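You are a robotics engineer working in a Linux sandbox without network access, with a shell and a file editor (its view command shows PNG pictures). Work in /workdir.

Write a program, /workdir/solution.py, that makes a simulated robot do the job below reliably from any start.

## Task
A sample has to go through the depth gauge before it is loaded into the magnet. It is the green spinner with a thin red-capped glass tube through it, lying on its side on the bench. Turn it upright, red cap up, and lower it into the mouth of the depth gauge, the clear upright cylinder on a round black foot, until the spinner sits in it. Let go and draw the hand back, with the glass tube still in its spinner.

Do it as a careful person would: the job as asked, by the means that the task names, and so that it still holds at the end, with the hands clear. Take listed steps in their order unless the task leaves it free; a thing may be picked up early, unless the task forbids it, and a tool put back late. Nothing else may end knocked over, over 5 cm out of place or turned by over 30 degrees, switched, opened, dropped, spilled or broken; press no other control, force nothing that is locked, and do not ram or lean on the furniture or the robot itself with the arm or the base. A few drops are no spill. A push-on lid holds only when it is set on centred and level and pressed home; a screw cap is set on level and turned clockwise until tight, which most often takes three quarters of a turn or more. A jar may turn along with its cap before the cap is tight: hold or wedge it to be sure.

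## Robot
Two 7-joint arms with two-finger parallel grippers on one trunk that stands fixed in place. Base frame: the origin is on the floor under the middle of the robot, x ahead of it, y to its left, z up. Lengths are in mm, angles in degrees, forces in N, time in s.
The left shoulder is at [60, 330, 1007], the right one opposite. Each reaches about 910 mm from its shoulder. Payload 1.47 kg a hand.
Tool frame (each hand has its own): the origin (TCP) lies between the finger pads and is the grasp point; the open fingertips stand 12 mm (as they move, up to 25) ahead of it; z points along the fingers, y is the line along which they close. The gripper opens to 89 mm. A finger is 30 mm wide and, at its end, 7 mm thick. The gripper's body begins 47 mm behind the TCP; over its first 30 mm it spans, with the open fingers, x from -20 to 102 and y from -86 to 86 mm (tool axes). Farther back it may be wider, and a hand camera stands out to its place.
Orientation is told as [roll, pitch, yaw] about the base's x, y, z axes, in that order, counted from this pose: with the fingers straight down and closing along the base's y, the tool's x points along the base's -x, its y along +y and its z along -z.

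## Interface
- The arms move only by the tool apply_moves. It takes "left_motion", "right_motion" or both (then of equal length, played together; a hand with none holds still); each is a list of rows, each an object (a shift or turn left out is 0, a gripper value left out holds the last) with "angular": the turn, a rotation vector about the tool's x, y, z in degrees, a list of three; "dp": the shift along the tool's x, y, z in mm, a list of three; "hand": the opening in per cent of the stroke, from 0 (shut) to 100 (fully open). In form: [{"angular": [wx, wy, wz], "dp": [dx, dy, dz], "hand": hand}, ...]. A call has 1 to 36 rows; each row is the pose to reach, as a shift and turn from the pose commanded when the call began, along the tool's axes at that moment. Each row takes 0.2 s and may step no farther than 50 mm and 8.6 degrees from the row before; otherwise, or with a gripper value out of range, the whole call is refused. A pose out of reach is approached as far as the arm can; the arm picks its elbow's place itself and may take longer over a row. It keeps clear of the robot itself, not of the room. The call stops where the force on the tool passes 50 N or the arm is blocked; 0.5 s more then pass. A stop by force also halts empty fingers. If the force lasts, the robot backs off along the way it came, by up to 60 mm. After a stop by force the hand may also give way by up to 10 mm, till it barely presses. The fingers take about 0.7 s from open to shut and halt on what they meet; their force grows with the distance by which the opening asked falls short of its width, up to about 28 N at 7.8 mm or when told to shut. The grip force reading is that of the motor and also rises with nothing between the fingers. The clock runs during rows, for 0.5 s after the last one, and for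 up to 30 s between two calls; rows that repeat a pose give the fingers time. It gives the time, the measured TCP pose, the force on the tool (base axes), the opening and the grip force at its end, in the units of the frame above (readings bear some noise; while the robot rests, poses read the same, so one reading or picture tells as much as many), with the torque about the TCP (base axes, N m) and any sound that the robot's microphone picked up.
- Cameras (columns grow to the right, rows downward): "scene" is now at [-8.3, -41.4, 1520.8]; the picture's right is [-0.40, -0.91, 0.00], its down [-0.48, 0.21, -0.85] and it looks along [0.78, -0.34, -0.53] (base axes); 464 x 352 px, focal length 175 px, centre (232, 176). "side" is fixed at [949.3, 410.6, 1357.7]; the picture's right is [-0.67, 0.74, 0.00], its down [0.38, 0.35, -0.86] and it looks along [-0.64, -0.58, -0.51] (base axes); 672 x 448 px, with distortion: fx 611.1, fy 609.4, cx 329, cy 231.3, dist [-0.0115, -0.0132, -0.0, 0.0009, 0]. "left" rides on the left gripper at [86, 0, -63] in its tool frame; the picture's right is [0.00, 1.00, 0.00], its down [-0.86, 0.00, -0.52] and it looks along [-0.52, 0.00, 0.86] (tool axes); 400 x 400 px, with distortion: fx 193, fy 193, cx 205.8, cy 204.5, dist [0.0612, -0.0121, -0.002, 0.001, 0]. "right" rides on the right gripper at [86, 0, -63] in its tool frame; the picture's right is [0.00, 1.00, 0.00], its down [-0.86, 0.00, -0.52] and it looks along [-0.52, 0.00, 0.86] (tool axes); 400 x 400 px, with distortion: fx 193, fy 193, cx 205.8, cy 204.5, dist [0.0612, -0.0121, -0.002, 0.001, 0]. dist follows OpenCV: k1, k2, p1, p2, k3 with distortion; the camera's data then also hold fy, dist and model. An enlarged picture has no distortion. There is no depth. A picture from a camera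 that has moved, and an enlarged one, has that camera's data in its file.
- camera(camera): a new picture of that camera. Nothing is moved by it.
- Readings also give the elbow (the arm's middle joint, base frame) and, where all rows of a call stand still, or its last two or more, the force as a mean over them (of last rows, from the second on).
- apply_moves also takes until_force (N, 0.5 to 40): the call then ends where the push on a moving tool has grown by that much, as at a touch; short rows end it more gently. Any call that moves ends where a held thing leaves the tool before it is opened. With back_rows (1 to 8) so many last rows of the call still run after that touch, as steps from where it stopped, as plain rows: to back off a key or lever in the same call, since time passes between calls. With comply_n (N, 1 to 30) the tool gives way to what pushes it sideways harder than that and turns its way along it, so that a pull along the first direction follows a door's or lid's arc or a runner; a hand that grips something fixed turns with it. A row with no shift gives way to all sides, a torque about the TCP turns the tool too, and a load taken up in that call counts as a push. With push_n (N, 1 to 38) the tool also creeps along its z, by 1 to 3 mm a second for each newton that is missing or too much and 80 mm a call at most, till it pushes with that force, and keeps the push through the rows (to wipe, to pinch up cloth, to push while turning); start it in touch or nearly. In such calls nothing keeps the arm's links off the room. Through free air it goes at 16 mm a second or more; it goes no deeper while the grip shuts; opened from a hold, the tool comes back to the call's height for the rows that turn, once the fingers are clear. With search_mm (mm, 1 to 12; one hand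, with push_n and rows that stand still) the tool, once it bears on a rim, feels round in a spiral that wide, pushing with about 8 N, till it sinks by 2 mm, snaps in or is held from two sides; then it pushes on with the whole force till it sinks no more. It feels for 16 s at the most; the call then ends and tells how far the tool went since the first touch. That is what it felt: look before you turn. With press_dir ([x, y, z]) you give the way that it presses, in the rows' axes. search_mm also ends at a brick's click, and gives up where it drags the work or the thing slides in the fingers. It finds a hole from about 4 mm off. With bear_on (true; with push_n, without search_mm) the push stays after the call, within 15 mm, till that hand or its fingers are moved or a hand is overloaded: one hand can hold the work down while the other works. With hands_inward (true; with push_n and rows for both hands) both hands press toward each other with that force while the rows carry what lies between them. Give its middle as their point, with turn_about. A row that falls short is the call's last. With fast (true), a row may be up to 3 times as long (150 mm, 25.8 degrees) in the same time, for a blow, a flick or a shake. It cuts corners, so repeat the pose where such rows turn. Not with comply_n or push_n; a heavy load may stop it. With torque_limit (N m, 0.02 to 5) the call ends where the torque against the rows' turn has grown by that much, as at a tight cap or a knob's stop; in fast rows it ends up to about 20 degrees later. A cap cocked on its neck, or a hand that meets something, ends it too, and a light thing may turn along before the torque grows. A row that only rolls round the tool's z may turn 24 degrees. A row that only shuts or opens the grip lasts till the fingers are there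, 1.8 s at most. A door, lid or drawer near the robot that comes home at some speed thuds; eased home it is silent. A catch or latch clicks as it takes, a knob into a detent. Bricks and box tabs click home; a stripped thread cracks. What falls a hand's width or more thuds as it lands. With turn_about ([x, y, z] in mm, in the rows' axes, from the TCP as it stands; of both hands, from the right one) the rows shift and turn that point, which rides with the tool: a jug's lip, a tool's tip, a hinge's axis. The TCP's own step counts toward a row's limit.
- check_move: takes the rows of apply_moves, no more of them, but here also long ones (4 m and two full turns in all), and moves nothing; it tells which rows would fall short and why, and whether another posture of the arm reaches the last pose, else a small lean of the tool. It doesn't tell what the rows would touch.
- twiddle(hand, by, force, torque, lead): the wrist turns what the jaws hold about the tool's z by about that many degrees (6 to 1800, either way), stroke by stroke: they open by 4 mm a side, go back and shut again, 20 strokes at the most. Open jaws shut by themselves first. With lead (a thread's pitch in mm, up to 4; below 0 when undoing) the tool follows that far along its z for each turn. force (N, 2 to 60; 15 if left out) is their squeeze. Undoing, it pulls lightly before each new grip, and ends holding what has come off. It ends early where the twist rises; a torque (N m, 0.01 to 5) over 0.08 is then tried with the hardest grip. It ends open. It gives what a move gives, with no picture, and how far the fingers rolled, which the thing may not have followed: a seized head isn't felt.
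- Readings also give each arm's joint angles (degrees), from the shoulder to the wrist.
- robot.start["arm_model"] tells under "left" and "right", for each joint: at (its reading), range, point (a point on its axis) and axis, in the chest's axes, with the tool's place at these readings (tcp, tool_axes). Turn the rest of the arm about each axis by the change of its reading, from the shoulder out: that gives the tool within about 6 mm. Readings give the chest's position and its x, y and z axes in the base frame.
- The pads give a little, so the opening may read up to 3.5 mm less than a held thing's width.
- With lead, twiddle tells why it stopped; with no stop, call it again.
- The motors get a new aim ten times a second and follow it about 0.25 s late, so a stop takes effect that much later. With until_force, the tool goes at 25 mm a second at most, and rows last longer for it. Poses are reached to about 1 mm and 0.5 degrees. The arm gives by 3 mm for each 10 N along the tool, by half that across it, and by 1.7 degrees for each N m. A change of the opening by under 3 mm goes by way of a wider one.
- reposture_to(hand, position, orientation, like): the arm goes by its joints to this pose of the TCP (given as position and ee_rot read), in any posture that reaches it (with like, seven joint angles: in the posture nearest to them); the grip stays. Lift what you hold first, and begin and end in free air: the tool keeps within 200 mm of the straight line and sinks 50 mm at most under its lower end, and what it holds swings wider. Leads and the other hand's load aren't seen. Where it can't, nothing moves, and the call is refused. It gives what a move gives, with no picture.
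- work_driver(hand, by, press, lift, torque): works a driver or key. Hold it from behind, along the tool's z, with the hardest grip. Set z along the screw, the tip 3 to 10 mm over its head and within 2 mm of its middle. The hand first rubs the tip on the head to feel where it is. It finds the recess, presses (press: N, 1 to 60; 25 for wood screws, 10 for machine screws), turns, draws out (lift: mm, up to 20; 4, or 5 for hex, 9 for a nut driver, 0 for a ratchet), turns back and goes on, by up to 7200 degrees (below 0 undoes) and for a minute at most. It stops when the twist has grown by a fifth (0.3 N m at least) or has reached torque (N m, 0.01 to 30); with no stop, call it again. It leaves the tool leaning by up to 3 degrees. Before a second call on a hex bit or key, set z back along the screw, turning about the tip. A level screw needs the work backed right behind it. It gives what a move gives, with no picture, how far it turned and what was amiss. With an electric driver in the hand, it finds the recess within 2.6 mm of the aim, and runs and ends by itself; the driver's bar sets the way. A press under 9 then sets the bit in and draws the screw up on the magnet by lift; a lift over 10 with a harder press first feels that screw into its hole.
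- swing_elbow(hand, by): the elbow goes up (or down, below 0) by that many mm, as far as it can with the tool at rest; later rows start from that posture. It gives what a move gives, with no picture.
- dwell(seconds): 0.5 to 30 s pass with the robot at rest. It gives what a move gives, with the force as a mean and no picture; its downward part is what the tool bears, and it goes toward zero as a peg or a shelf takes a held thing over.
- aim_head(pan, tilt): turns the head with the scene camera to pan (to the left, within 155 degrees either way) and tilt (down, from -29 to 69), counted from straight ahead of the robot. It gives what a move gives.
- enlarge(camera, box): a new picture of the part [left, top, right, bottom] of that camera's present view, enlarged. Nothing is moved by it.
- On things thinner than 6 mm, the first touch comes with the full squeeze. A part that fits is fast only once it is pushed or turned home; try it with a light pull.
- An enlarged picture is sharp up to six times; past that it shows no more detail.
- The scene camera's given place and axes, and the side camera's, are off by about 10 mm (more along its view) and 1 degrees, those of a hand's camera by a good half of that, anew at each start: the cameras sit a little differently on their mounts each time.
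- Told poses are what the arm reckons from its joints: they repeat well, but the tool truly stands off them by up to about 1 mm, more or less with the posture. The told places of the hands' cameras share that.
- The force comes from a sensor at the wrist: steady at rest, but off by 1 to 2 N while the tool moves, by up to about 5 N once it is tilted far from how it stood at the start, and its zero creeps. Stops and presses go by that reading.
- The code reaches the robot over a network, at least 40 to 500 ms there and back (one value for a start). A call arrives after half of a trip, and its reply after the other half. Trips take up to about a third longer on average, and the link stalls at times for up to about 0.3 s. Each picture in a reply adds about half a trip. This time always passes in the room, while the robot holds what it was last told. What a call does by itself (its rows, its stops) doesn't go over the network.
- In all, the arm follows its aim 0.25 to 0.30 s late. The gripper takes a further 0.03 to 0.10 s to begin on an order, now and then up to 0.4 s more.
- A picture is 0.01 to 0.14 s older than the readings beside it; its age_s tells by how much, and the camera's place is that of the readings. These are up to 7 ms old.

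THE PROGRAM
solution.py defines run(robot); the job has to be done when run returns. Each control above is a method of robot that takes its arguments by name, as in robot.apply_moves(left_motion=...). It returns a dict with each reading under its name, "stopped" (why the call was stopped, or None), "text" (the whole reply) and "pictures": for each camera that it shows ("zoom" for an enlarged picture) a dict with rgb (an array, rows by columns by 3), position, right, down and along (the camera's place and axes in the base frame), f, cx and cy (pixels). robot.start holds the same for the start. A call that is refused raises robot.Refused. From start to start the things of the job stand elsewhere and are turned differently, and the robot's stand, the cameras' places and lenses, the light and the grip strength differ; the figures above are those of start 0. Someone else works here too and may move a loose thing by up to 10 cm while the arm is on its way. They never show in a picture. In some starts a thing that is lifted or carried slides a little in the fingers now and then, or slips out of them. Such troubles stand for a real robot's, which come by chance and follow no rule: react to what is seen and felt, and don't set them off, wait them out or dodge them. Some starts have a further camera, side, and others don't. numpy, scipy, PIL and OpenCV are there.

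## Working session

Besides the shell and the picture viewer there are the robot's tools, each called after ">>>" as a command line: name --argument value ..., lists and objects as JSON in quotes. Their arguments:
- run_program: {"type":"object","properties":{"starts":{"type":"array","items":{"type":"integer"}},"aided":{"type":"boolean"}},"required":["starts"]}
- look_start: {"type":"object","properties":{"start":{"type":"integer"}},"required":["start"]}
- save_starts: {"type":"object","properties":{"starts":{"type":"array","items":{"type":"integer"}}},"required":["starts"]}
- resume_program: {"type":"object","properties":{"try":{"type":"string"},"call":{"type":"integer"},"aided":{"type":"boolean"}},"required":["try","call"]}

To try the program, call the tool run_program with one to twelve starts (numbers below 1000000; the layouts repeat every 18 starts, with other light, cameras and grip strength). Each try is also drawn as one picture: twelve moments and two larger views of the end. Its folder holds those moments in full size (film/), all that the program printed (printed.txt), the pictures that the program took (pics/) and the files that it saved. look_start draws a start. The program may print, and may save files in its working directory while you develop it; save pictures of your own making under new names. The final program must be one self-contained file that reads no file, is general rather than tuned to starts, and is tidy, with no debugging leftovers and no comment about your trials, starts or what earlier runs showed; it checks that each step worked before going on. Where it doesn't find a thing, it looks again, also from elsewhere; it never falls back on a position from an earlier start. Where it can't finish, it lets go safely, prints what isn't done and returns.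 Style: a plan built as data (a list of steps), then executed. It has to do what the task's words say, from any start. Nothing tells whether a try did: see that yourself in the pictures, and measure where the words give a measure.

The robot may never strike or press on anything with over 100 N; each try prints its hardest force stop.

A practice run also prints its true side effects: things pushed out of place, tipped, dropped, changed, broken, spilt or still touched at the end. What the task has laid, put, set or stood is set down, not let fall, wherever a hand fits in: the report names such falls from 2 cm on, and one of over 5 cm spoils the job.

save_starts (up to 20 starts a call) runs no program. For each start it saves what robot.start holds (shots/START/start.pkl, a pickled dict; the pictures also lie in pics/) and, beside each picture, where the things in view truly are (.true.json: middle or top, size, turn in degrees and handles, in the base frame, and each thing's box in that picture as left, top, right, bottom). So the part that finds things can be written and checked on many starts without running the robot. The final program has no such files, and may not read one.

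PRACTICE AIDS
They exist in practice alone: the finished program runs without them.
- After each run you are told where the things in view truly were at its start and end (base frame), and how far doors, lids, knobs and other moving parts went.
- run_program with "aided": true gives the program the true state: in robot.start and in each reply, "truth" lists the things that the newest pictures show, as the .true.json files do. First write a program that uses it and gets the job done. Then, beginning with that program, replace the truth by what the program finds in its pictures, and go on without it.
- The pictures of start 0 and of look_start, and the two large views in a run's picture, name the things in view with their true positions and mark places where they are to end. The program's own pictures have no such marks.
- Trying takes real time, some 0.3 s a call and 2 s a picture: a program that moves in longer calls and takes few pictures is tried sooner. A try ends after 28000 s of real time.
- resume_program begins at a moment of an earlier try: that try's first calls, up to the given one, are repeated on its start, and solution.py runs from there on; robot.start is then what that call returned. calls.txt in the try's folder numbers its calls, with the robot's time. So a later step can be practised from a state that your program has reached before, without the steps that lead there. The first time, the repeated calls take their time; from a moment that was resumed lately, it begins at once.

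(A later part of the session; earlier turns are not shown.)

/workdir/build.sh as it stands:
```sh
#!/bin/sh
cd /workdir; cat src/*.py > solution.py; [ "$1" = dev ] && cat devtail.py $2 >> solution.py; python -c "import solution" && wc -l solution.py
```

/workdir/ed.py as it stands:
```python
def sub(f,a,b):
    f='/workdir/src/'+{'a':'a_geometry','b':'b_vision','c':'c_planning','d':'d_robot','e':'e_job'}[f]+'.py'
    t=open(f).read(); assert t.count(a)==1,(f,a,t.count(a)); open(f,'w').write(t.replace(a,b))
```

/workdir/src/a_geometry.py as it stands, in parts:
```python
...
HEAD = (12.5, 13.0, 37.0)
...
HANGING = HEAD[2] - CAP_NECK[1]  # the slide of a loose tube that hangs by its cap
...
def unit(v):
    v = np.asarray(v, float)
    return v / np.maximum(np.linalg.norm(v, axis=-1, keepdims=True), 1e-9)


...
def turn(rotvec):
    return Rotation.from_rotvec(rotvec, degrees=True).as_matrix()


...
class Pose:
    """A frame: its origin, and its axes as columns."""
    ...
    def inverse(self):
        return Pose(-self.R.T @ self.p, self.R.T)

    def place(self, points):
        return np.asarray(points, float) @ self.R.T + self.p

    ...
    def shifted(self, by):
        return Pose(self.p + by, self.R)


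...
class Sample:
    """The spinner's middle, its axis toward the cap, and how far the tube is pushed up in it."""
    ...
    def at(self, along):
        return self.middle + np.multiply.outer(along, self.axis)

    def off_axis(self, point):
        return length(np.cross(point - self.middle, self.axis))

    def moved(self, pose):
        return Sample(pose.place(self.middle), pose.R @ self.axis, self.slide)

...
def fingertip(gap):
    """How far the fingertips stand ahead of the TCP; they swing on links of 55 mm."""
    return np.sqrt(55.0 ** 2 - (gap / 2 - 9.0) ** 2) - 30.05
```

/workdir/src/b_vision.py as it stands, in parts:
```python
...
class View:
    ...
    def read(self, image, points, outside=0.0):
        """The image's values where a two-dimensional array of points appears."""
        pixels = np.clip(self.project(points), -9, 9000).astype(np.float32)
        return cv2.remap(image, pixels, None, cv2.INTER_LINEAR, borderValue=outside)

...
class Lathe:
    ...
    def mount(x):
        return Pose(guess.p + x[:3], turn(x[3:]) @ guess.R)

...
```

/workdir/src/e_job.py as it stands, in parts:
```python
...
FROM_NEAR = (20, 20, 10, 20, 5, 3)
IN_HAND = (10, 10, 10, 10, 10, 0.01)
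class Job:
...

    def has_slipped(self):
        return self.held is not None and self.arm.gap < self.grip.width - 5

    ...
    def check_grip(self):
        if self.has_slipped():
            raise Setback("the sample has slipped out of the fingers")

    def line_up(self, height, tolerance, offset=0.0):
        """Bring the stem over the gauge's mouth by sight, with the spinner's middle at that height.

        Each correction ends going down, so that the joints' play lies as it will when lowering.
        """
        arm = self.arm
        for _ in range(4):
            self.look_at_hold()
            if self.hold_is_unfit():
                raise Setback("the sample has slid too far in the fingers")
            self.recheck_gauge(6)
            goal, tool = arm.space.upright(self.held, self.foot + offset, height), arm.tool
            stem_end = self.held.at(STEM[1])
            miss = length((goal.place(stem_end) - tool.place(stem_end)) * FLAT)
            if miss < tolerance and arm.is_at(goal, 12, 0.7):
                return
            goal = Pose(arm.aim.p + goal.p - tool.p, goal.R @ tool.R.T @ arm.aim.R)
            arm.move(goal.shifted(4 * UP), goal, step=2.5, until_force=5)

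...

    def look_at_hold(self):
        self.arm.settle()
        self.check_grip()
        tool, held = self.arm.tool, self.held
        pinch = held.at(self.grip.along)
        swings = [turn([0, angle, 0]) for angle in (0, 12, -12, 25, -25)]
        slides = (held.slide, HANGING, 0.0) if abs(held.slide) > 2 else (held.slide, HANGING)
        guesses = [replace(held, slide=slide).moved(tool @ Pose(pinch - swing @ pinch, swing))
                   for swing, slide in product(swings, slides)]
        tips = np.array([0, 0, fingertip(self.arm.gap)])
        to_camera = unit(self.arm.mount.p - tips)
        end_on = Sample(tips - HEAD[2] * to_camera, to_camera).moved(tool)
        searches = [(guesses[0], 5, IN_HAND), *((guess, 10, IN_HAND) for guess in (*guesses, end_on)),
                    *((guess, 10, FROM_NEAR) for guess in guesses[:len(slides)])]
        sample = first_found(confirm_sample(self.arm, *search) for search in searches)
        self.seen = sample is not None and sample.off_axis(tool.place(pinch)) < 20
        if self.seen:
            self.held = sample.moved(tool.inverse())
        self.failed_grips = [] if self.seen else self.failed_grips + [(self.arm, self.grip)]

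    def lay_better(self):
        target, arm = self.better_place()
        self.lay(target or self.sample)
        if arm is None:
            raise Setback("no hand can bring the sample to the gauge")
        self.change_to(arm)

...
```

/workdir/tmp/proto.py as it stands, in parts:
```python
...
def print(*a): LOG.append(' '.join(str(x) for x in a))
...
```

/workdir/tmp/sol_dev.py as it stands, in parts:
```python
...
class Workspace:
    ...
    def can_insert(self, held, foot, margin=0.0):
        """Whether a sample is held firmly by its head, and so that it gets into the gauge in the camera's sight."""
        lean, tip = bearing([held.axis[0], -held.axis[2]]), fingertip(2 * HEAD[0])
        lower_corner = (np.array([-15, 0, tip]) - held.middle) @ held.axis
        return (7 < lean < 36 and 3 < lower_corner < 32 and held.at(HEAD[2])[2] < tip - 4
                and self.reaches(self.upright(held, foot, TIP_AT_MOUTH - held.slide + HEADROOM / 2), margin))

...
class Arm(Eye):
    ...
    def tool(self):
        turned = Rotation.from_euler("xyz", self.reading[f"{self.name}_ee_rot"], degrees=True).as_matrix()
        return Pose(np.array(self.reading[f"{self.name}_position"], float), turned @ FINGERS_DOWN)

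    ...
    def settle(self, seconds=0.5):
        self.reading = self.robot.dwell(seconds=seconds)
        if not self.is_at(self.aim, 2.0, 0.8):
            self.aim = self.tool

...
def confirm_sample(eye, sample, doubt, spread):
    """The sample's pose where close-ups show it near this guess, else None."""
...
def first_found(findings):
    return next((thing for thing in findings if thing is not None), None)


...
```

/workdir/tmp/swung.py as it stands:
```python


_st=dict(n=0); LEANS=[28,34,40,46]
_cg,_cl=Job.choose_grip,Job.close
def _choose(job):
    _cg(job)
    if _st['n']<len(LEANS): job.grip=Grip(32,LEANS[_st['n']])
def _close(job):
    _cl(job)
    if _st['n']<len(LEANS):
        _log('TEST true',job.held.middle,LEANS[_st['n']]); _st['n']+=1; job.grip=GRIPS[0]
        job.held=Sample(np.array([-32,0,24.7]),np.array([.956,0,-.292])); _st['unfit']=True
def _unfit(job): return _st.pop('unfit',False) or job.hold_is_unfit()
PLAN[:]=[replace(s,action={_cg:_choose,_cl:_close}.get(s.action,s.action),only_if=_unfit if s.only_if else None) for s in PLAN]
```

>>> run_program --starts '[18001,16,17]' --aided true

```text
start 18001: the program ran to its end; ended at 250 s after 204 calls; force stops 0; side effects: none; picture: runs/032_start18001/film.png
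truly, at the start (base frame, mm): loaded spinner middle [643.0, 15.0, 811.0], turned -11.0 degrees; depth gauge top [830.0, 99.0, 881.0], turned -90.0 degrees
truly, at the end (base frame, mm): loaded spinner middle [831.0, 99.0, 918.0], turned 132.0 degrees; depth gauge top [830.0, 99.0, 881.0], turned -90.0 degrees
Could not see how the sample sits in the fingers: the sample has slipped out of the fingers.
Done: the spinner sits upright in the depth gauge with its tube, and the hands are clear.

start 16: the program ran to its end; ended at 296 s after 210 calls; force stops 0; side effects: none; picture: runs/032_start16/film.png
truly, at the start (base frame, mm): loaded spinner middle [643.0, 15.0, 811.0], turned -11.0 degrees; depth gauge top [785.0, 40.0, 881.0], turned -90.0 degrees; tube cap middle [650.0, -56.0, 817.0], turned -11.0 degrees; mounted red-capped tube middle [641.0, 30.0, 810.0], turned -11.0 degrees
truly, at the end (base frame, mm): loaded spinner middle [786.0, 40.0, 918.0], turned 42.0 degrees; depth gauge top [785.0, 40.0, 881.0], turned -90.0 degrees; tube cap middle [760.0, 466.0, 982.0], turned -90.0 degrees; tube cap middle [760.0, 498.0, 982.0], turned -90.0 degrees
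Done: the spinner sits upright in the depth gauge with its tube, and the hands are clear.

start 17: the program ran to its end; ended at 309 s after 236 calls; force stops 0; side effects: none; picture: runs/032_start17/film.png
truly, at the start (base frame, mm): loaded spinner middle [643.0, -35.0, 811.0], turned -11.0 degrees; depth gauge top [830.0, 73.0, 881.0], turned -90.0 degrees; tube cap middle [650.0, -106.0, 817.0], turned -11.0 degrees; mounted red-capped tube middle [641.0, -20.0, 810.0], turned -11.0 degrees
truly, at the end (base frame, mm): loaded spinner middle [830.0, 73.0, 918.0], turned 41.0 degrees; depth gauge top [830.0, 73.0, 881.0], turned -90.0 degrees
Could not see how the sample sits in the fingers: the sample has slipped out of the fingers.
Could not see how the sample sits in the fingers: the sample has slipped out of the fingers.
Done: the spinner sits upright in the depth gauge with its tube, and the hands are clear.
```

```bash
cd /workdir && cat > sw.py <<'E'
import glob,re,sys
for d in sorted(glob.glob('runs/%s_*'%sys.argv[1])):
    print(d)
    for b in open(d+'/mylog.txt').read().split('TEST true')[1:]:
        S=[l for l in b.split('STEP see how')[1].split('STEP')[0].split('\n') if ' S#' in l]
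        print(' ',re.sub(' +',' ',b.split('\n')[0]),len(S),re.sub(r' +',' ',re.sub(r'err \[.*?\]','',S[-1][S[-1].index('{'):])) if S else '')
E
python sw.py 032
```

```text
runs/032_start16
   [-31.37 0.44 34.19] 28 2 {'green': 1.0, 'red': 1.0, 'dark': 0.81} held [-31.92 0.06 34.75] 27.3
   [-29.58 -0.05 38.6 ] 34 3 {'clear': 0.79, 'red': 0.92} held [-31.59 0.05 38.83] 33.3
   [-26.9 0.28 43.08] 40 10 {'clear': 0.79, 'red': 0.88} held [-28.17 0.43 44.05] 39.3
   [-24.16 0.1 46.2 ] 46 10 {'clear': 0.81, 'red': 0.85} held [-25.31 -0.1 46.15] 45.3
runs/032_start17
   [-31.45 -0.14 34.13] 28 2 {'green': 1.0, 'red': 1.0, 'dark': 0.81} held [-32.41 -0.2 34.83] 27.6
   [-29.76 -0.56 38.98] 34 0 
   [-27.56 -0.62 42.38] 40 8 {'clear': 0.78, 'red': 0.85} held [-28.78 -0.33 44.07] 39.5
   [-24.46 0.35 46.63] 46 11 {'clear': 0.83, 'red': 1.0} held [-23.83 0.2 45.94] 46.0
runs/032_start18001
   [-31.14 0.73 33.62] 28 2 {'green': 1.0, 'red': 1.0, 'dark': 0.83} held [-32.46 0.45 34.66] 27.2
   [-29.52 0.57 38.94] 34 0 
   [-27.39 0.62 42.46] 40 10 {'clear': 0.83, 'red': 0.88} held [-28.81 0.51 43.85] 39.3
   [-23.47 0.69 46.08] 46 21 {'clear': 0.81, 'red': 1.0} held [-23.15 0.62 45.84] 46.0
```

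```bash
cd /workdir && python - <<'E'
from ed import sub
s=open('src/e_job.py').read()
a=s.index('    def look_at_hold(self):'); b=s.index('    def lay_better(self):')
s=s[:a]+'''    def look_at_hold(self):
        arm = self.arm
        arm.settle()
        self.check_grip()
        sample = first_found(confirm_sample(arm, guess.moved(arm.tool), doubt, spread)
                             for guess, doubt, spread in self.likely_holds())
        self.seen = sample is not None and sample.off_axis(arm.tool.place(self.held.at(self.grip.along))) < 20
        if self.seen:
            self.held = sample.moved(arm.tool.inverse())
        self.failed_grips = [] if self.seen else self.failed_grips + [(arm, self.grip)]

'''+s[b:]
open('src/e_job.py','w').write(s)
sub('e','''    def has_slipped(self):
''','''    def likely_holds(self):
        """Guesses at the held sample, with their doubt and spread: as it was, swung, with its tube shifted."""
        held = self.held
        pinch, tips = held.at(self.grip.along), np.array([0, 0, fingertip(self.arm.gap)])
        slides = (held.slide, HANGING, 0.0) if abs(held.slide) > 2 else (held.slide, HANGING)
        yield held, 5, IN_HAND
        for angle, slide in product((0, 12, -12, 25, -25), slides):
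            swing = turn([0, angle, 0])
            yield replace(held, slide=slide).moved(Pose(pinch - swing @ pinch, swing)), 10, IN_HAND
        to_camera = unit(self.arm.mount.p - tips)
        yield Sample(tips - HEAD[2] * to_camera, to_camera), 10, IN_HAND
        for slide in slides:
            yield replace(held, slide=slide), 10, FROM_NEAR

    def has_slipped(self):
''')
sub('e','the sample has slid too far in the fingers','the sample is no longer seen to sit well in the fingers')
sub('c','7 < lean < 36','7 < lean < 32')
E
./build.sh dev tmp/swung.py
```

```text
1500 solution.py
```

>>> run_program --starts '[55]' --aided true

```text
start 55: the program ran to its end; ended at 249 s after 199 calls; force stops 0; side effects: none; picture: runs/033_start55/film.png
truly, at the start (base frame, mm): loaded spinner middle [643.0, 15.0, 811.0], turned -11.0 degrees; depth gauge top [830.0, 99.0, 881.0], turned -90.0 degrees; mounted red-capped tube middle [641.0, 30.0, 810.0], turned -11.0 degrees; tube cap middle [650.0, -56.0, 817.0], turned -11.0 degrees
truly, at the end (base frame, mm): loaded spinner middle [830.0, 100.0, 918.0], turned 45.0 degrees; depth gauge top [830.0, 99.0, 881.0], turned -90.0 degrees
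Done: the spinner sits upright in the depth gauge with its tube, and the hands are clear.
```

```bash
cd /workdir && python sw.py 033; ./build.sh && awk 'length>120' solution.py; cp solution.py tmp/final_c.py; md5sum solution.py
```

```text
runs/033_start55
   [-31.28 -0.12 33.21] 28 2 {'green': 1.0, 'red': 0.98, 'dark': 0.88} held [-32.44 -0.03 34.57] 27.5
   [-29.58 -0.16 37.58] 34 2 {'red': 0.97, 'dark': 0.88} held [-29.96 -0.06 38.7 ] 33.7
   [-26.27 0.38 42.21] 40 9 {'clear': 0.78, 'red': 0.98} held [-27.84 0.33 43.57] 39.6
   [-22.73 0.55 46.43] 46 8 {'clear': 0.83, 'red': 1.0} held [-23. 0.49 46.5 ] 45.5
1410 solution.py
76c9451cb77c7c8153dd06a50d2108c5  solution.py
```

>>> run_program --starts '[36012,36013,36014,36015,36016,36017,36018,36019,36020,36021,36022,36023]'

```text
start 36012: the program ran to its end; ended at 80 s after 62 calls; force stops 0; side effects: none; picture: runs/034_start36012/film.png
truly, at the start (base frame, mm): loaded spinner middle [643.0, -35.0, 811.0], turned -11.0 degrees; depth gauge top [762.0, -10.0, 881.0], turned -90.0 degrees; tube cap middle [650.0, -106.0, 817.0], turned -11.0 degrees; mounted red-capped tube middle [641.0, -20.0, 810.0], turned -11.0 degrees
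truly, at the end (base frame, mm): loaded spinner middle [762.0, -10.0, 918.0], turned 40.0 degrees; depth gauge top [762.0, -10.0, 881.0], turned -90.0 degrees; tube cap middle [737.0, 416.0, 982.0], turned -90.0 degrees; tube cap middle [737.0, 448.0, 982.0], turned -90.0 degrees; tube cap middle [737.0, 480.0, 982.0], turned -90.0 degrees; tube cap middle [737.0, 512.0, 982.0], turned -90.0 degrees; empty blue-capped tube middle [737.0, 416.0, 895.0], turned -90.0 degrees; tube cap middle [737.0, 544.0, 982.0], turned -90.0 degrees
Done: the spinner sits upright in the depth gauge with its tube, and the hands are clear.

start 36013: the program ran to its end; ended at 86 s after 66 calls; force stops 0; side effects: none; picture: runs/034_start36013/film.png
truly, at the start (base frame, mm): loaded spinner middle [693.0, -36.0, 811.0], turned -10.0 degrees; depth gauge top [735.0, -20.0, 881.0], turned -90.0 degrees
truly, at the end (base frame, mm): loaded spinner middle [735.0, -20.0, 918.0], turned 40.0 degrees; depth gauge top [735.0, -20.0, 881.0], turned -90.0 degrees; tube cap middle [693.0, 416.0, 982.0], turned -90.0 degrees; tube cap middle [693.0, 448.0, 982.0], turned -90.0 degrees; tube cap middle [693.0, 480.0, 982.0], turned -90.0 degrees; tube cap middle [693.0, 512.0, 982.0], turned -90.0 degrees; empty blue-capped tube middle [693.0, 416.0, 895.0], turned -90.0 degrees; tube cap middle [693.0, 544.0, 982.0], turned -90.0 degrees; empty white-capped tube middle [693.0, 448.0, 895.0], turned -90.0 degrees; filled yellow-capped tube middle [693.0, 480.0, 895.0], turned -90.0 degrees; tube cap middle [693.0, 576.0, 982.0], turned -90.0 degrees; filled green-capped tube middle [693.0, 512.0, 895.0], turned -90.0 degrees; bare spinner middle [708.0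, 290.0, 843.0], turned -90.0 degrees
Done: the spinner sits upright in the depth gauge with its tube, and the hands are clear.

start 36014: the program ran to its end; ended at 80 s after 58 calls; force stops 0; side effects: none; picture: runs/034_start36014/film.png
truly, at the start (base frame, mm): loaded spinner middle [684.0, 14.0, 811.0], turned 0.0 degrees; depth gauge top [727.0, 40.0, 881.0], turned -90.0 degrees; tube cap middle [688.0, -57.0, 817.0], turned 0.0 degrees
truly, at the end (base frame, mm): loaded spinner middle [727.0, 40.0, 918.0], turned 89.0 degrees; depth gauge top [727.0, 40.0, 881.0], turned -90.0 degrees; tube cap middle [702.0, 466.0, 982.0], turned -90.0 degrees; tube cap middle [702.0, 498.0, 982.0], turned -90.0 degrees; tube cap middle [702.0, 530.0, 982.0], turned -90.0 degrees; tube cap middle [702.0, 562.0, 982.0], turned -90.0 degrees; empty blue-capped tube middle [702.0, 466.0, 895.0], turned -90.0 degrees; empty white-capped tube middle [702.0, 498.0, 895.0], turned -90.0 degrees; tube cap middle [702.0, 594.0, 982.0], turned -90.0 degrees
Done: the spinner sits upright in the depth gauge with its tube, and the hands are clear.

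start 36015: the program ran to its end; ended at 86 s after 68 calls; force stops 0; side effects: none; picture: runs/034_start36015/film.png
truly, at the start (base frame, mm): loaded spinner middle [693.0, 15.0, 811.0], turned -11.0 degrees; depth gauge top [793.0, 40.0, 881.0], turned -90.0 degrees; mounted red-capped tube middle [691.0, 30.0, 810.0], turned -11.0 degrees
truly, at the end (base frame, mm): loaded spinner middle [793.0, 40.0, 918.0], turned 41.0 degrees; depth gauge top [793.0, 40.0, 881.0], turned -90.0 degrees; tube cap middle [768.0, 466.0, 982.0], turned -90.0 degrees
Done: the spinner sits upright in the depth gauge with its tube, and the hands are clear.

start 36016: the program ran to its end; ended at 77 s after 63 calls; force stops 0; side effects: none; picture: runs/034_start36016/film.png
truly, at the start (base frame, mm): loaded spinner middle [643.0, 15.0, 811.0], turned -11.0 degrees; depth gauge top [785.0, 40.0, 881.0], turned -90.0 degrees; tube cap middle [650.0, -56.0, 817.0], turned -11.0 degrees
truly, at the end (base frame, mm): loaded spinner middle [785.0, 40.0, 918.0], turned 43.0 degrees; depth gauge top [785.0, 40.0, 881.0], turned -90.0 degrees; tube cap middle [760.0, 466.0, 982.0], turned -90.0 degrees; tube cap middle [760.0, 498.0, 982.0], turned -90.0 degrees
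Done: the spinner sits upright in the depth gauge with its tube, and the hands are clear.

start 36017: the program ran to its end; ended at 84 s after 64 calls; force stops 0; side effects: none; picture: runs/034_start36017/film.png
truly, at the start (base frame, mm): loaded spinner middle [643.0, -35.0, 811.0], turned -11.0 degrees; depth gauge top [830.0, 73.0, 881.0], turned -90.0 degrees; mounted red-capped tube middle [641.0, -20.0, 810.0], turned -11.0 degrees
truly, at the end (base frame, mm): loaded spinner middle [830.0, 73.0, 918.0], turned 43.0 degrees; depth gauge top [830.0, 73.0, 881.0], turned -90.0 degrees
Done: the spinner sits upright in the depth gauge with its tube, and the hands are clear.

start 36018: the program ran to its end; ended at 101 s after 60 calls; force stops 0; side effects: none; picture: runs/034_start36018/film.png
truly, at the start (base frame, mm): loaded spinner middle [637.0, -36.0, 811.0], turned -1.0 degrees; depth gauge top [681.0, -10.0, 881.0], turned -90.0 degrees; bare spinner middle [636.0, 155.0, 843.0], turned -30.0 degrees; bare spinner middle [636.0, 200.0, 843.0], turned -49.0 degrees; tube cap middle [641.0, -107.0, 817.0], turned -1.0 degrees; tube cap middle [621.0, 416.0, 982.0], turned -90.0 degrees; bare spinner middle [636.0, 245.0, 843.0], turned -71.0 degrees; spinner block middle [636.0, 200.0, 828.0], turned -90.0 degrees; mounted red-capped tube middle [636.0, -20.0, 810.0], turned -1.0 degrees; bare spinner middle [636.0, 290.0, 843.0], turned -90.0 degrees; depth gauge middle [681.0, -10.0, 865.0], turned -90.0 degrees; tube cap middle [621.0, 448.0, 982.0], turned -90.0 degrees
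truly, at the end (base frame, mm): loaded spinner middle [681.0, -9.0, 918.0], turned 73.0 degrees; depth gauge top [681.0, -10.0, 881.0], turned -90.0 degrees; tube cap middle [621.0, 416.0, 982.0], turned -90.0 degrees; tube cap middle [621.0, 448.0, 982.0], turned -90.0 degrees; tube cap middle [621.0, 480.0, 982.0], turned -90.0 degrees; tube cap middle [621.0, 512.0, 982.0], turned -90.0 degrees; empty blue-capped tube middle [621.0, 416.0, 895.0], turned -90.0 degrees; tube cap middle [621.0, 544.0, 982.0], turned -90.0 degrees; empty white-capped tube middle [621.0, 448.0, 895.0], turned -90.0 degrees; filled yellow-capped tube middle [621.0, 480.0, 895.0], turned -90.0 degrees; tube cap middle [621.0, 576.0, 982.0], turned -90.0 degrees; filled green-capped tube middle [621.0, 512.0, 895.0], turned -90.0 degrees; bare spinner middle [636.0, 290.0, 843.0], turned -90.0 degrees; bare spinner middle [636.0, 245.0, 843.0], turned -71.0 degrees; filled blue-capped tube middle [621.0, 544.0, 895.0], turned -90.0 degrees; bare spinner middle [636.0, 200.0, 843.0], turned -49.0 degrees
Done: the spinner sits upright in the depth gauge with its tube, and the hands are clear.

start 36019: the program ran to its end; ended at 87 s after 64 calls; force stops 0; side effects: none; picture: runs/034_start36019/film.png
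truly, at the start (base frame, mm): loaded spinner middle [643.0, 15.0, 811.0], turned -11.0 degrees; depth gauge top [830.0, 99.0, 881.0], turned -90.0 degrees; tube cap middle [650.0, -56.0, 817.0], turned -11.0 degrees
truly, at the end (base frame, mm): loaded spinner middle [830.0, 99.0, 918.0], turned 44.0 degrees; depth gauge top [830.0, 99.0, 881.0], turned -90.0 degrees
Done: the spinner sits upright in the depth gauge with its tube, and the hands are clear.

start 36020: the program ran to its end; ended at 87 s after 64 calls; force stops 0; side effects: none; picture: runs/034_start36020/film.png
truly, at the start (base frame, mm): loaded spinner middle [693.0, 15.0, 811.0], turned -11.0 degrees; depth gauge top [880.0, -5.0, 881.0], turned -90.0 degrees
truly, at the end (base frame, mm): loaded spinner middle [880.0, -6.0, 918.0], turned 37.0 degrees; depth gauge top [880.0, -5.0, 881.0], turned -90.0 degrees
Done: the spinner sits upright in the depth gauge with its tube, and the hands are clear.

start 36021: the program ran to its end; ended at 120 s after 91 calls; force stops 0; side effects: none; picture: runs/034_start36021/film.png
truly, at the start (base frame, mm): loaded spinner middle [643.0, 65.0, 811.0], turned -11.0 degrees; depth gauge top [736.0, 90.0, 881.0], turned -90.0 degrees
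truly, at the end (base frame, mm): loaded spinner middle [736.0, 91.0, 918.0], turned 107.0 degrees; depth gauge top [736.0, 90.0, 881.0], turned -90.0 degrees; tube cap middle [711.0, 516.0, 982.0], turned -90.0 degrees; tube cap middle [711.0, 548.0, 982.0], turned -90.0 degrees; tube cap middle [711.0, 580.0, 982.0], turned -90.0 degrees
Could not turn the sample upright over the gauge: the right hand was stopped (stopped in row 7 (right hand): the held thing left the tool; the commanded pose is now the measured one).
Done: the spinner sits upright in the depth gauge with its tube, and the hands are clear.

start 36022: the program ran to its end; ended at 91 s after 61 calls; force stops 0; side effects: none; picture: runs/034_start36022/film.png
truly, at the start (base frame, mm): loaded spinner middle [693.0, 15.0, 811.0], turned -11.0 degrees; depth gauge top [828.0, 40.0, 881.0], turned -90.0 degrees
truly, at the end (base frame, mm): loaded spinner middle [828.0, 40.0, 918.0], turned 42.0 degrees; depth gauge top [828.0, 40.0, 881.0], turned -90.0 degrees
Done: the spinner sits upright in the depth gauge with its tube, and the hands are clear.

start 36023: the program ran to its end; ended at 193 s after 131 calls; force stops 0; side effects: none; picture: runs/034_start36023/film.png
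truly, at the start (base frame, mm): loaded spinner middle [693.0, 65.0, 811.0], turned -11.0 degrees; depth gauge top [880.0, 48.0, 881.0], turned -90.0 degrees
truly, at the end (base frame, mm): loaded spinner middle [880.0, 48.0, 918.0], turned 39.0 degrees; depth gauge top [880.0, 48.0, 881.0], turned -90.0 degrees
Could not lead the tube into the gauge's mouth: the sample is no longer seen to sit well in the fingers.
Done: the spinner sits upright in the depth gauge with its tube, and the hands are clear.
```

>>> run_program --starts '[36024,36025,36026,36027,36028,36029]'

```text
start 36024: the program ran to its end; ended at 91 s after 80 calls; force stops 0; side effects: none; picture: runs/035_start36024/film.png
truly, at the start (base frame, mm): loaded spinner middle [693.0, 65.0, 811.0], turned -11.0 degrees; depth gauge top [812.0, 90.0, 881.0], turned -90.0 degrees; tube cap middle [700.0, -6.0, 817.0], turned -10.0 degrees
truly, at the end (base frame, mm): loaded spinner middle [812.0, 90.0, 918.0], turned 44.0 degrees; depth gauge top [812.0, 90.0, 881.0], turned -90.0 degrees
Done: the spinner sits upright in the depth gauge with its tube, and the hands are clear.

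start 36025: the program ran to its end; ended at 86 s after 56 calls; force stops 0; side effects: none; picture: runs/035_start36025/film.png
truly, at the start (base frame, mm): loaded spinner middle [693.0, 15.0, 811.0], turned -11.0 degrees; depth gauge top [748.0, 40.0, 881.0], turned -90.0 degrees; mounted red-capped tube middle [691.0, 30.0, 810.0], turned -11.0 degrees
truly, at the end (base frame, mm): loaded spinner middle [748.0, 40.0, 918.0], turned 44.0 degrees; depth gauge top [748.0, 40.0, 881.0], turned -90.0 degrees; tube cap middle [723.0, 498.0, 982.0], turned -90.0 degrees
Done: the spinner sits upright in the depth gauge with its tube, and the hands are clear.

start 36026: the program ran to its end; ended at 114 s after 71 calls; force stops 0; side effects: none; picture: runs/035_start36026/film.png
truly, at the start (base frame, mm): loaded spinner middle [643.0, -35.0, 811.0], turned -11.0 degrees; depth gauge top [747.0, -10.0, 881.0], turned -90.0 degrees; tube cap middle [650.0, -106.0, 817.0], turned -11.0 degrees; mounted red-capped tube middle [641.0, -20.0, 810.0], turned -11.0 degrees
truly, at the end (base frame, mm): loaded spinner middle [746.0, -11.0, 918.0], turned 40.0 degrees; depth gauge top [747.0, -10.0, 881.0], turned -90.0 degrees; tube cap middle [722.0, 480.0, 982.0], turned -90.0 degrees; tube cap middle [722.0, 512.0, 982.0], turned -90.0 degrees
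Done: the spinner sits upright in the depth gauge with its tube, and the hands are clear.

start 36027: the program ran to its end; ended at 89 s after 65 calls; force stops 0; side effects: none; picture: runs/035_start36027/film.png
truly, at the start (base frame, mm): loaded spinner middle [593.0, -35.0, 811.0], turned -11.0 degrees; depth gauge top [667.0, -10.0, 881.0], turned -90.0 degrees; bare spinner middle [657.0, 200.0, 843.0], turned -49.0 degrees; bare spinner middle [657.0, 245.0, 843.0], turned -71.0 degrees; bare spinner middle [657.0, 155.0, 843.0], turned -30.0 degrees; tube cap middle [642.0, 448.0, 982.0], turned -90.0 degrees; bare spinner middle [657.0, 290.0, 843.0], turned -90.0 degrees; spinner block middle [657.0, 200.0, 828.0], turned -90.0 degrees; tube cap middle [642.0, 480.0, 982.0], turned -90.0 degrees; tube cap middle [600.0, -106.0, 817.0], turned -11.0 degrees; empty white-capped tube middle [642.0, 448.0, 895.0], turned -90.0 degrees; mounted red-capped tube middle [591.0, -20.0, 810.0], turned -11.0 degrees; tube cap middle [642.0, 512.0, 982.0], turned -90.0 degrees; filled yellow-capped tube middle [642.0, 480.0, 895.0], turned -90.0 degrees; depth gauge middle [667.0, -10.0, 865.0], turned -90.0 degrees; filled green-capped tube middle [642.0, 512.0, 895.0], turned -90.0 degrees
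truly, at the end (base frame, mm): loaded spinner middle [668.0, -10.0, 918.0], turned 42.0 degrees; depth gauge top [667.0, -10.0, 881.0], turned -90.0 degrees; tube cap middle [642.0, 448.0, 982.0], turned -90.0 degrees; tube cap middle [642.0, 480.0, 982.0], turned -90.0 degrees; tube cap middle [642.0, 512.0, 982.0], turned -90.0 degrees; empty white-capped tube middle [642.0, 448.0, 895.0], turned -90.0 degrees; filled yellow-capped tube middle [642.0, 480.0, 895.0], turned -90.0 degrees; filled green-capped tube middle [642.0, 512.0, 895.0], turned -90.0 degrees; bare spinner middle [657.0, 290.0, 843.0], turned -90.0 degrees; bare spinner middle [657.0, 245.0, 843.0], turned -71.0 degrees; filled blue-capped tube middle [642.0, 544.0, 895.0], turned -90.0 degrees; bare spinner middle [657.0, 200.0, 843.0], turned -49.0 degrees; tube rack middle [642.0, 480.0, 835.0], turned -90.0 degrees; filled red-capped tube middle [642.0, 576.0, 895.0], turned -90.0 degrees; bare spinner middle [657.0, 155.0, 843.0], turned -30.0 degrees; spinner block middle [657.0, 200.0, 828.0], turned -90.0 degrees
Done: the spinner sits upright in the depth gauge with its tube, and the hands are clear.

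start 36028: the program ran to its end; ended at 197 s after 132 calls; force stops 0; side effects: none; picture: runs/035_start36028/film.png
truly, at the start (base frame, mm): loaded spinner middle [587.0, 64.0, 811.0], turned -1.0 degrees; depth gauge top [632.0, 90.0, 881.0], turned -90.0 degrees; bare spinner middle [587.0, 255.0, 843.0], turned -30.0 degrees; tube cap middle [591.0, -7.0, 817.0], turned -1.0 degrees; bare spinner middle [587.0, 300.0, 843.0], turned -49.0 degrees; bare spinner middle [587.0, 345.0, 843.0], turned -71.0 degrees; spinner block middle [587.0, 300.0, 828.0], turned -90.0 degrees; mounted red-capped tube middle [586.0, 80.0, 810.0], turned -1.0 degrees; depth gauge middle [632.0, 90.0, 865.0], turned -90.0 degrees; bare spinner middle [587.0, 390.0, 843.0], turned -90.0 degrees; tube cap middle [572.0, 516.0, 982.0], turned -90.0 degrees
truly, at the end (base frame, mm): loaded spinner middle [632.0, 91.0, 918.0], turned 82.0 degrees; depth gauge top [632.0, 90.0, 881.0], turned -90.0 degrees; tube cap middle [572.0, 516.0, 982.0], turned -90.0 degrees; bare spinner middle [587.0, 345.0, 843.0], turned -71.0 degrees; bare spinner middle [587.0, 300.0, 843.0], turned -49.0 degrees; bare spinner middle [587.0, 390.0, 843.0], turned -90.0 degrees; empty blue-capped tube middle [572.0, 516.0, 895.0], turned -90.0 degrees; bare spinner middle [587.0, 255.0, 843.0], turned -30.0 degrees; tube cap middle [632.0, 91.0, 989.0], turned 82.0 degrees; spinner block middle [587.0, 300.0, 828.0], turned -90.0 degrees; empty white-capped tube middle [572.0, 548.0, 895.0], turned -90.0 degrees; filled yellow-capped tube middle [572.0, 580.0, 895.0], turned -90.0 degrees; filled green-capped tube middle [572.0, 612.0, 895.0], turned -90.0 degrees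; mounted red-capped tube middle [632.0, 91.0, 902.0], turned 82.0 degrees; tube rack middle [572.0, 580.0, 835.0], turned -90.0 degrees
Could not see how the sample sits in the fingers: the sample has slipped out of the fingers.
Could not see how the sample sits in the fingers: the sample has slipped out of the fingers.
Done: the spinner sits upright in the depth gauge with its tube, and the hands are clear.

start 36029: the program ran to its end; ended at 190 s after 128 calls; force stops 0; side effects: none; picture: runs/035_start36029/film.png
truly, at the start (base frame, mm): loaded spinner middle [693.0, 15.0, 811.0], turned -11.0 degrees; depth gauge top [880.0, 86.0, 881.0], turned -90.0 degrees
truly, at the end (base frame, mm): loaded spinner middle [881.0, 85.0, 918.0], turned -33.0 degrees; depth gauge top [880.0, 86.0, 881.0], turned -90.0 degrees
Could not turn the sample upright over the gauge: the left hand was stopped (stopped in row 8 (left hand): the held thing left the tool; the commanded pose is now the measured one).
Done: the spinner sits upright in the depth gauge with its tube, and the hands are clear.
```

```bash
cd /workdir && python - <<'E'
import glob,cv2,numpy as np,json
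ims=[]
for d in sorted(glob.glob('runs/03[45]_*'),key=lambda d:int(d.split('start')[1])):
    im=cv2.resize(cv2.imread(sorted(glob.glob(d+'/pics/*.png'))[-1]),(130,130),interpolation=cv2.INTER_AREA)
    cv2.putText(im,d.split('start')[1],(2,12),0,0.4,(0,0,255),1); ims.append(im)
for f in sorted(glob.glob('runs/034_start36023/pics/*.png'))[19:28]:
    im=cv2.resize(cv2.imread(f),(130,130),interpolation=cv2.INTER_AREA); cv2.putText(im,'23:'+f.split('/')[-1][:3],(2,12),0,0.4,(255,0,0),1); ims.append(im)
cv2.imwrite('tmp/last_final.png',np.vstack([np.hstack(ims[i:i+9]) for i in range(0,27,9)]))
E
md5sum solution.py; grep -c "_log\|pickle\|truth" solution.py
```

```text
76c9451cb77c7c8153dd06a50d2108c5  solution.py
0
```

View /workdir/tmp/last_final.png

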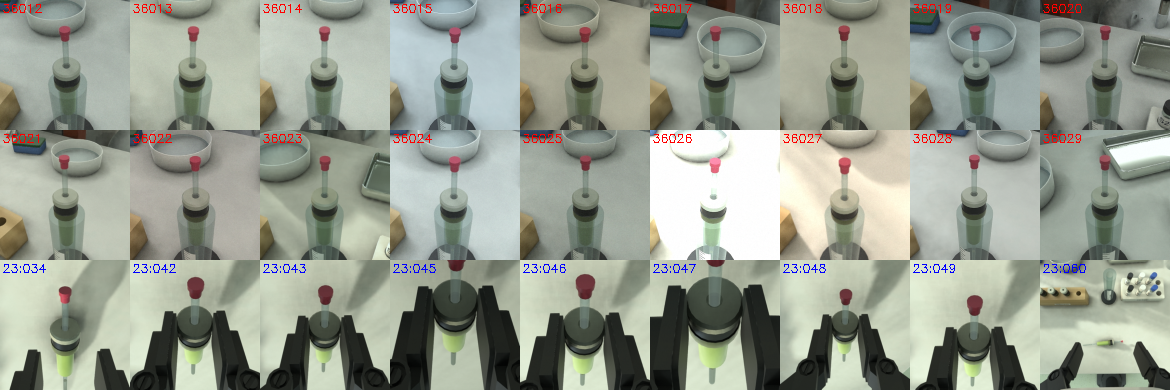

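```bash
cd /workdir && md5sum solution.py tmp/final_c.py && python -m py_compile solution.py && wc -l solution.py && grep -nE "truth|open\(|pickle|imwrite|\.save\(" solution.py; echo "grep done"
```

```text
76c9451cb77c7c8153dd06a50d2108c5  solution.py
76c9451cb77c7c8153dd06a50d2108c5  tmp/final_c.py
1410 solution.py
grep done
```

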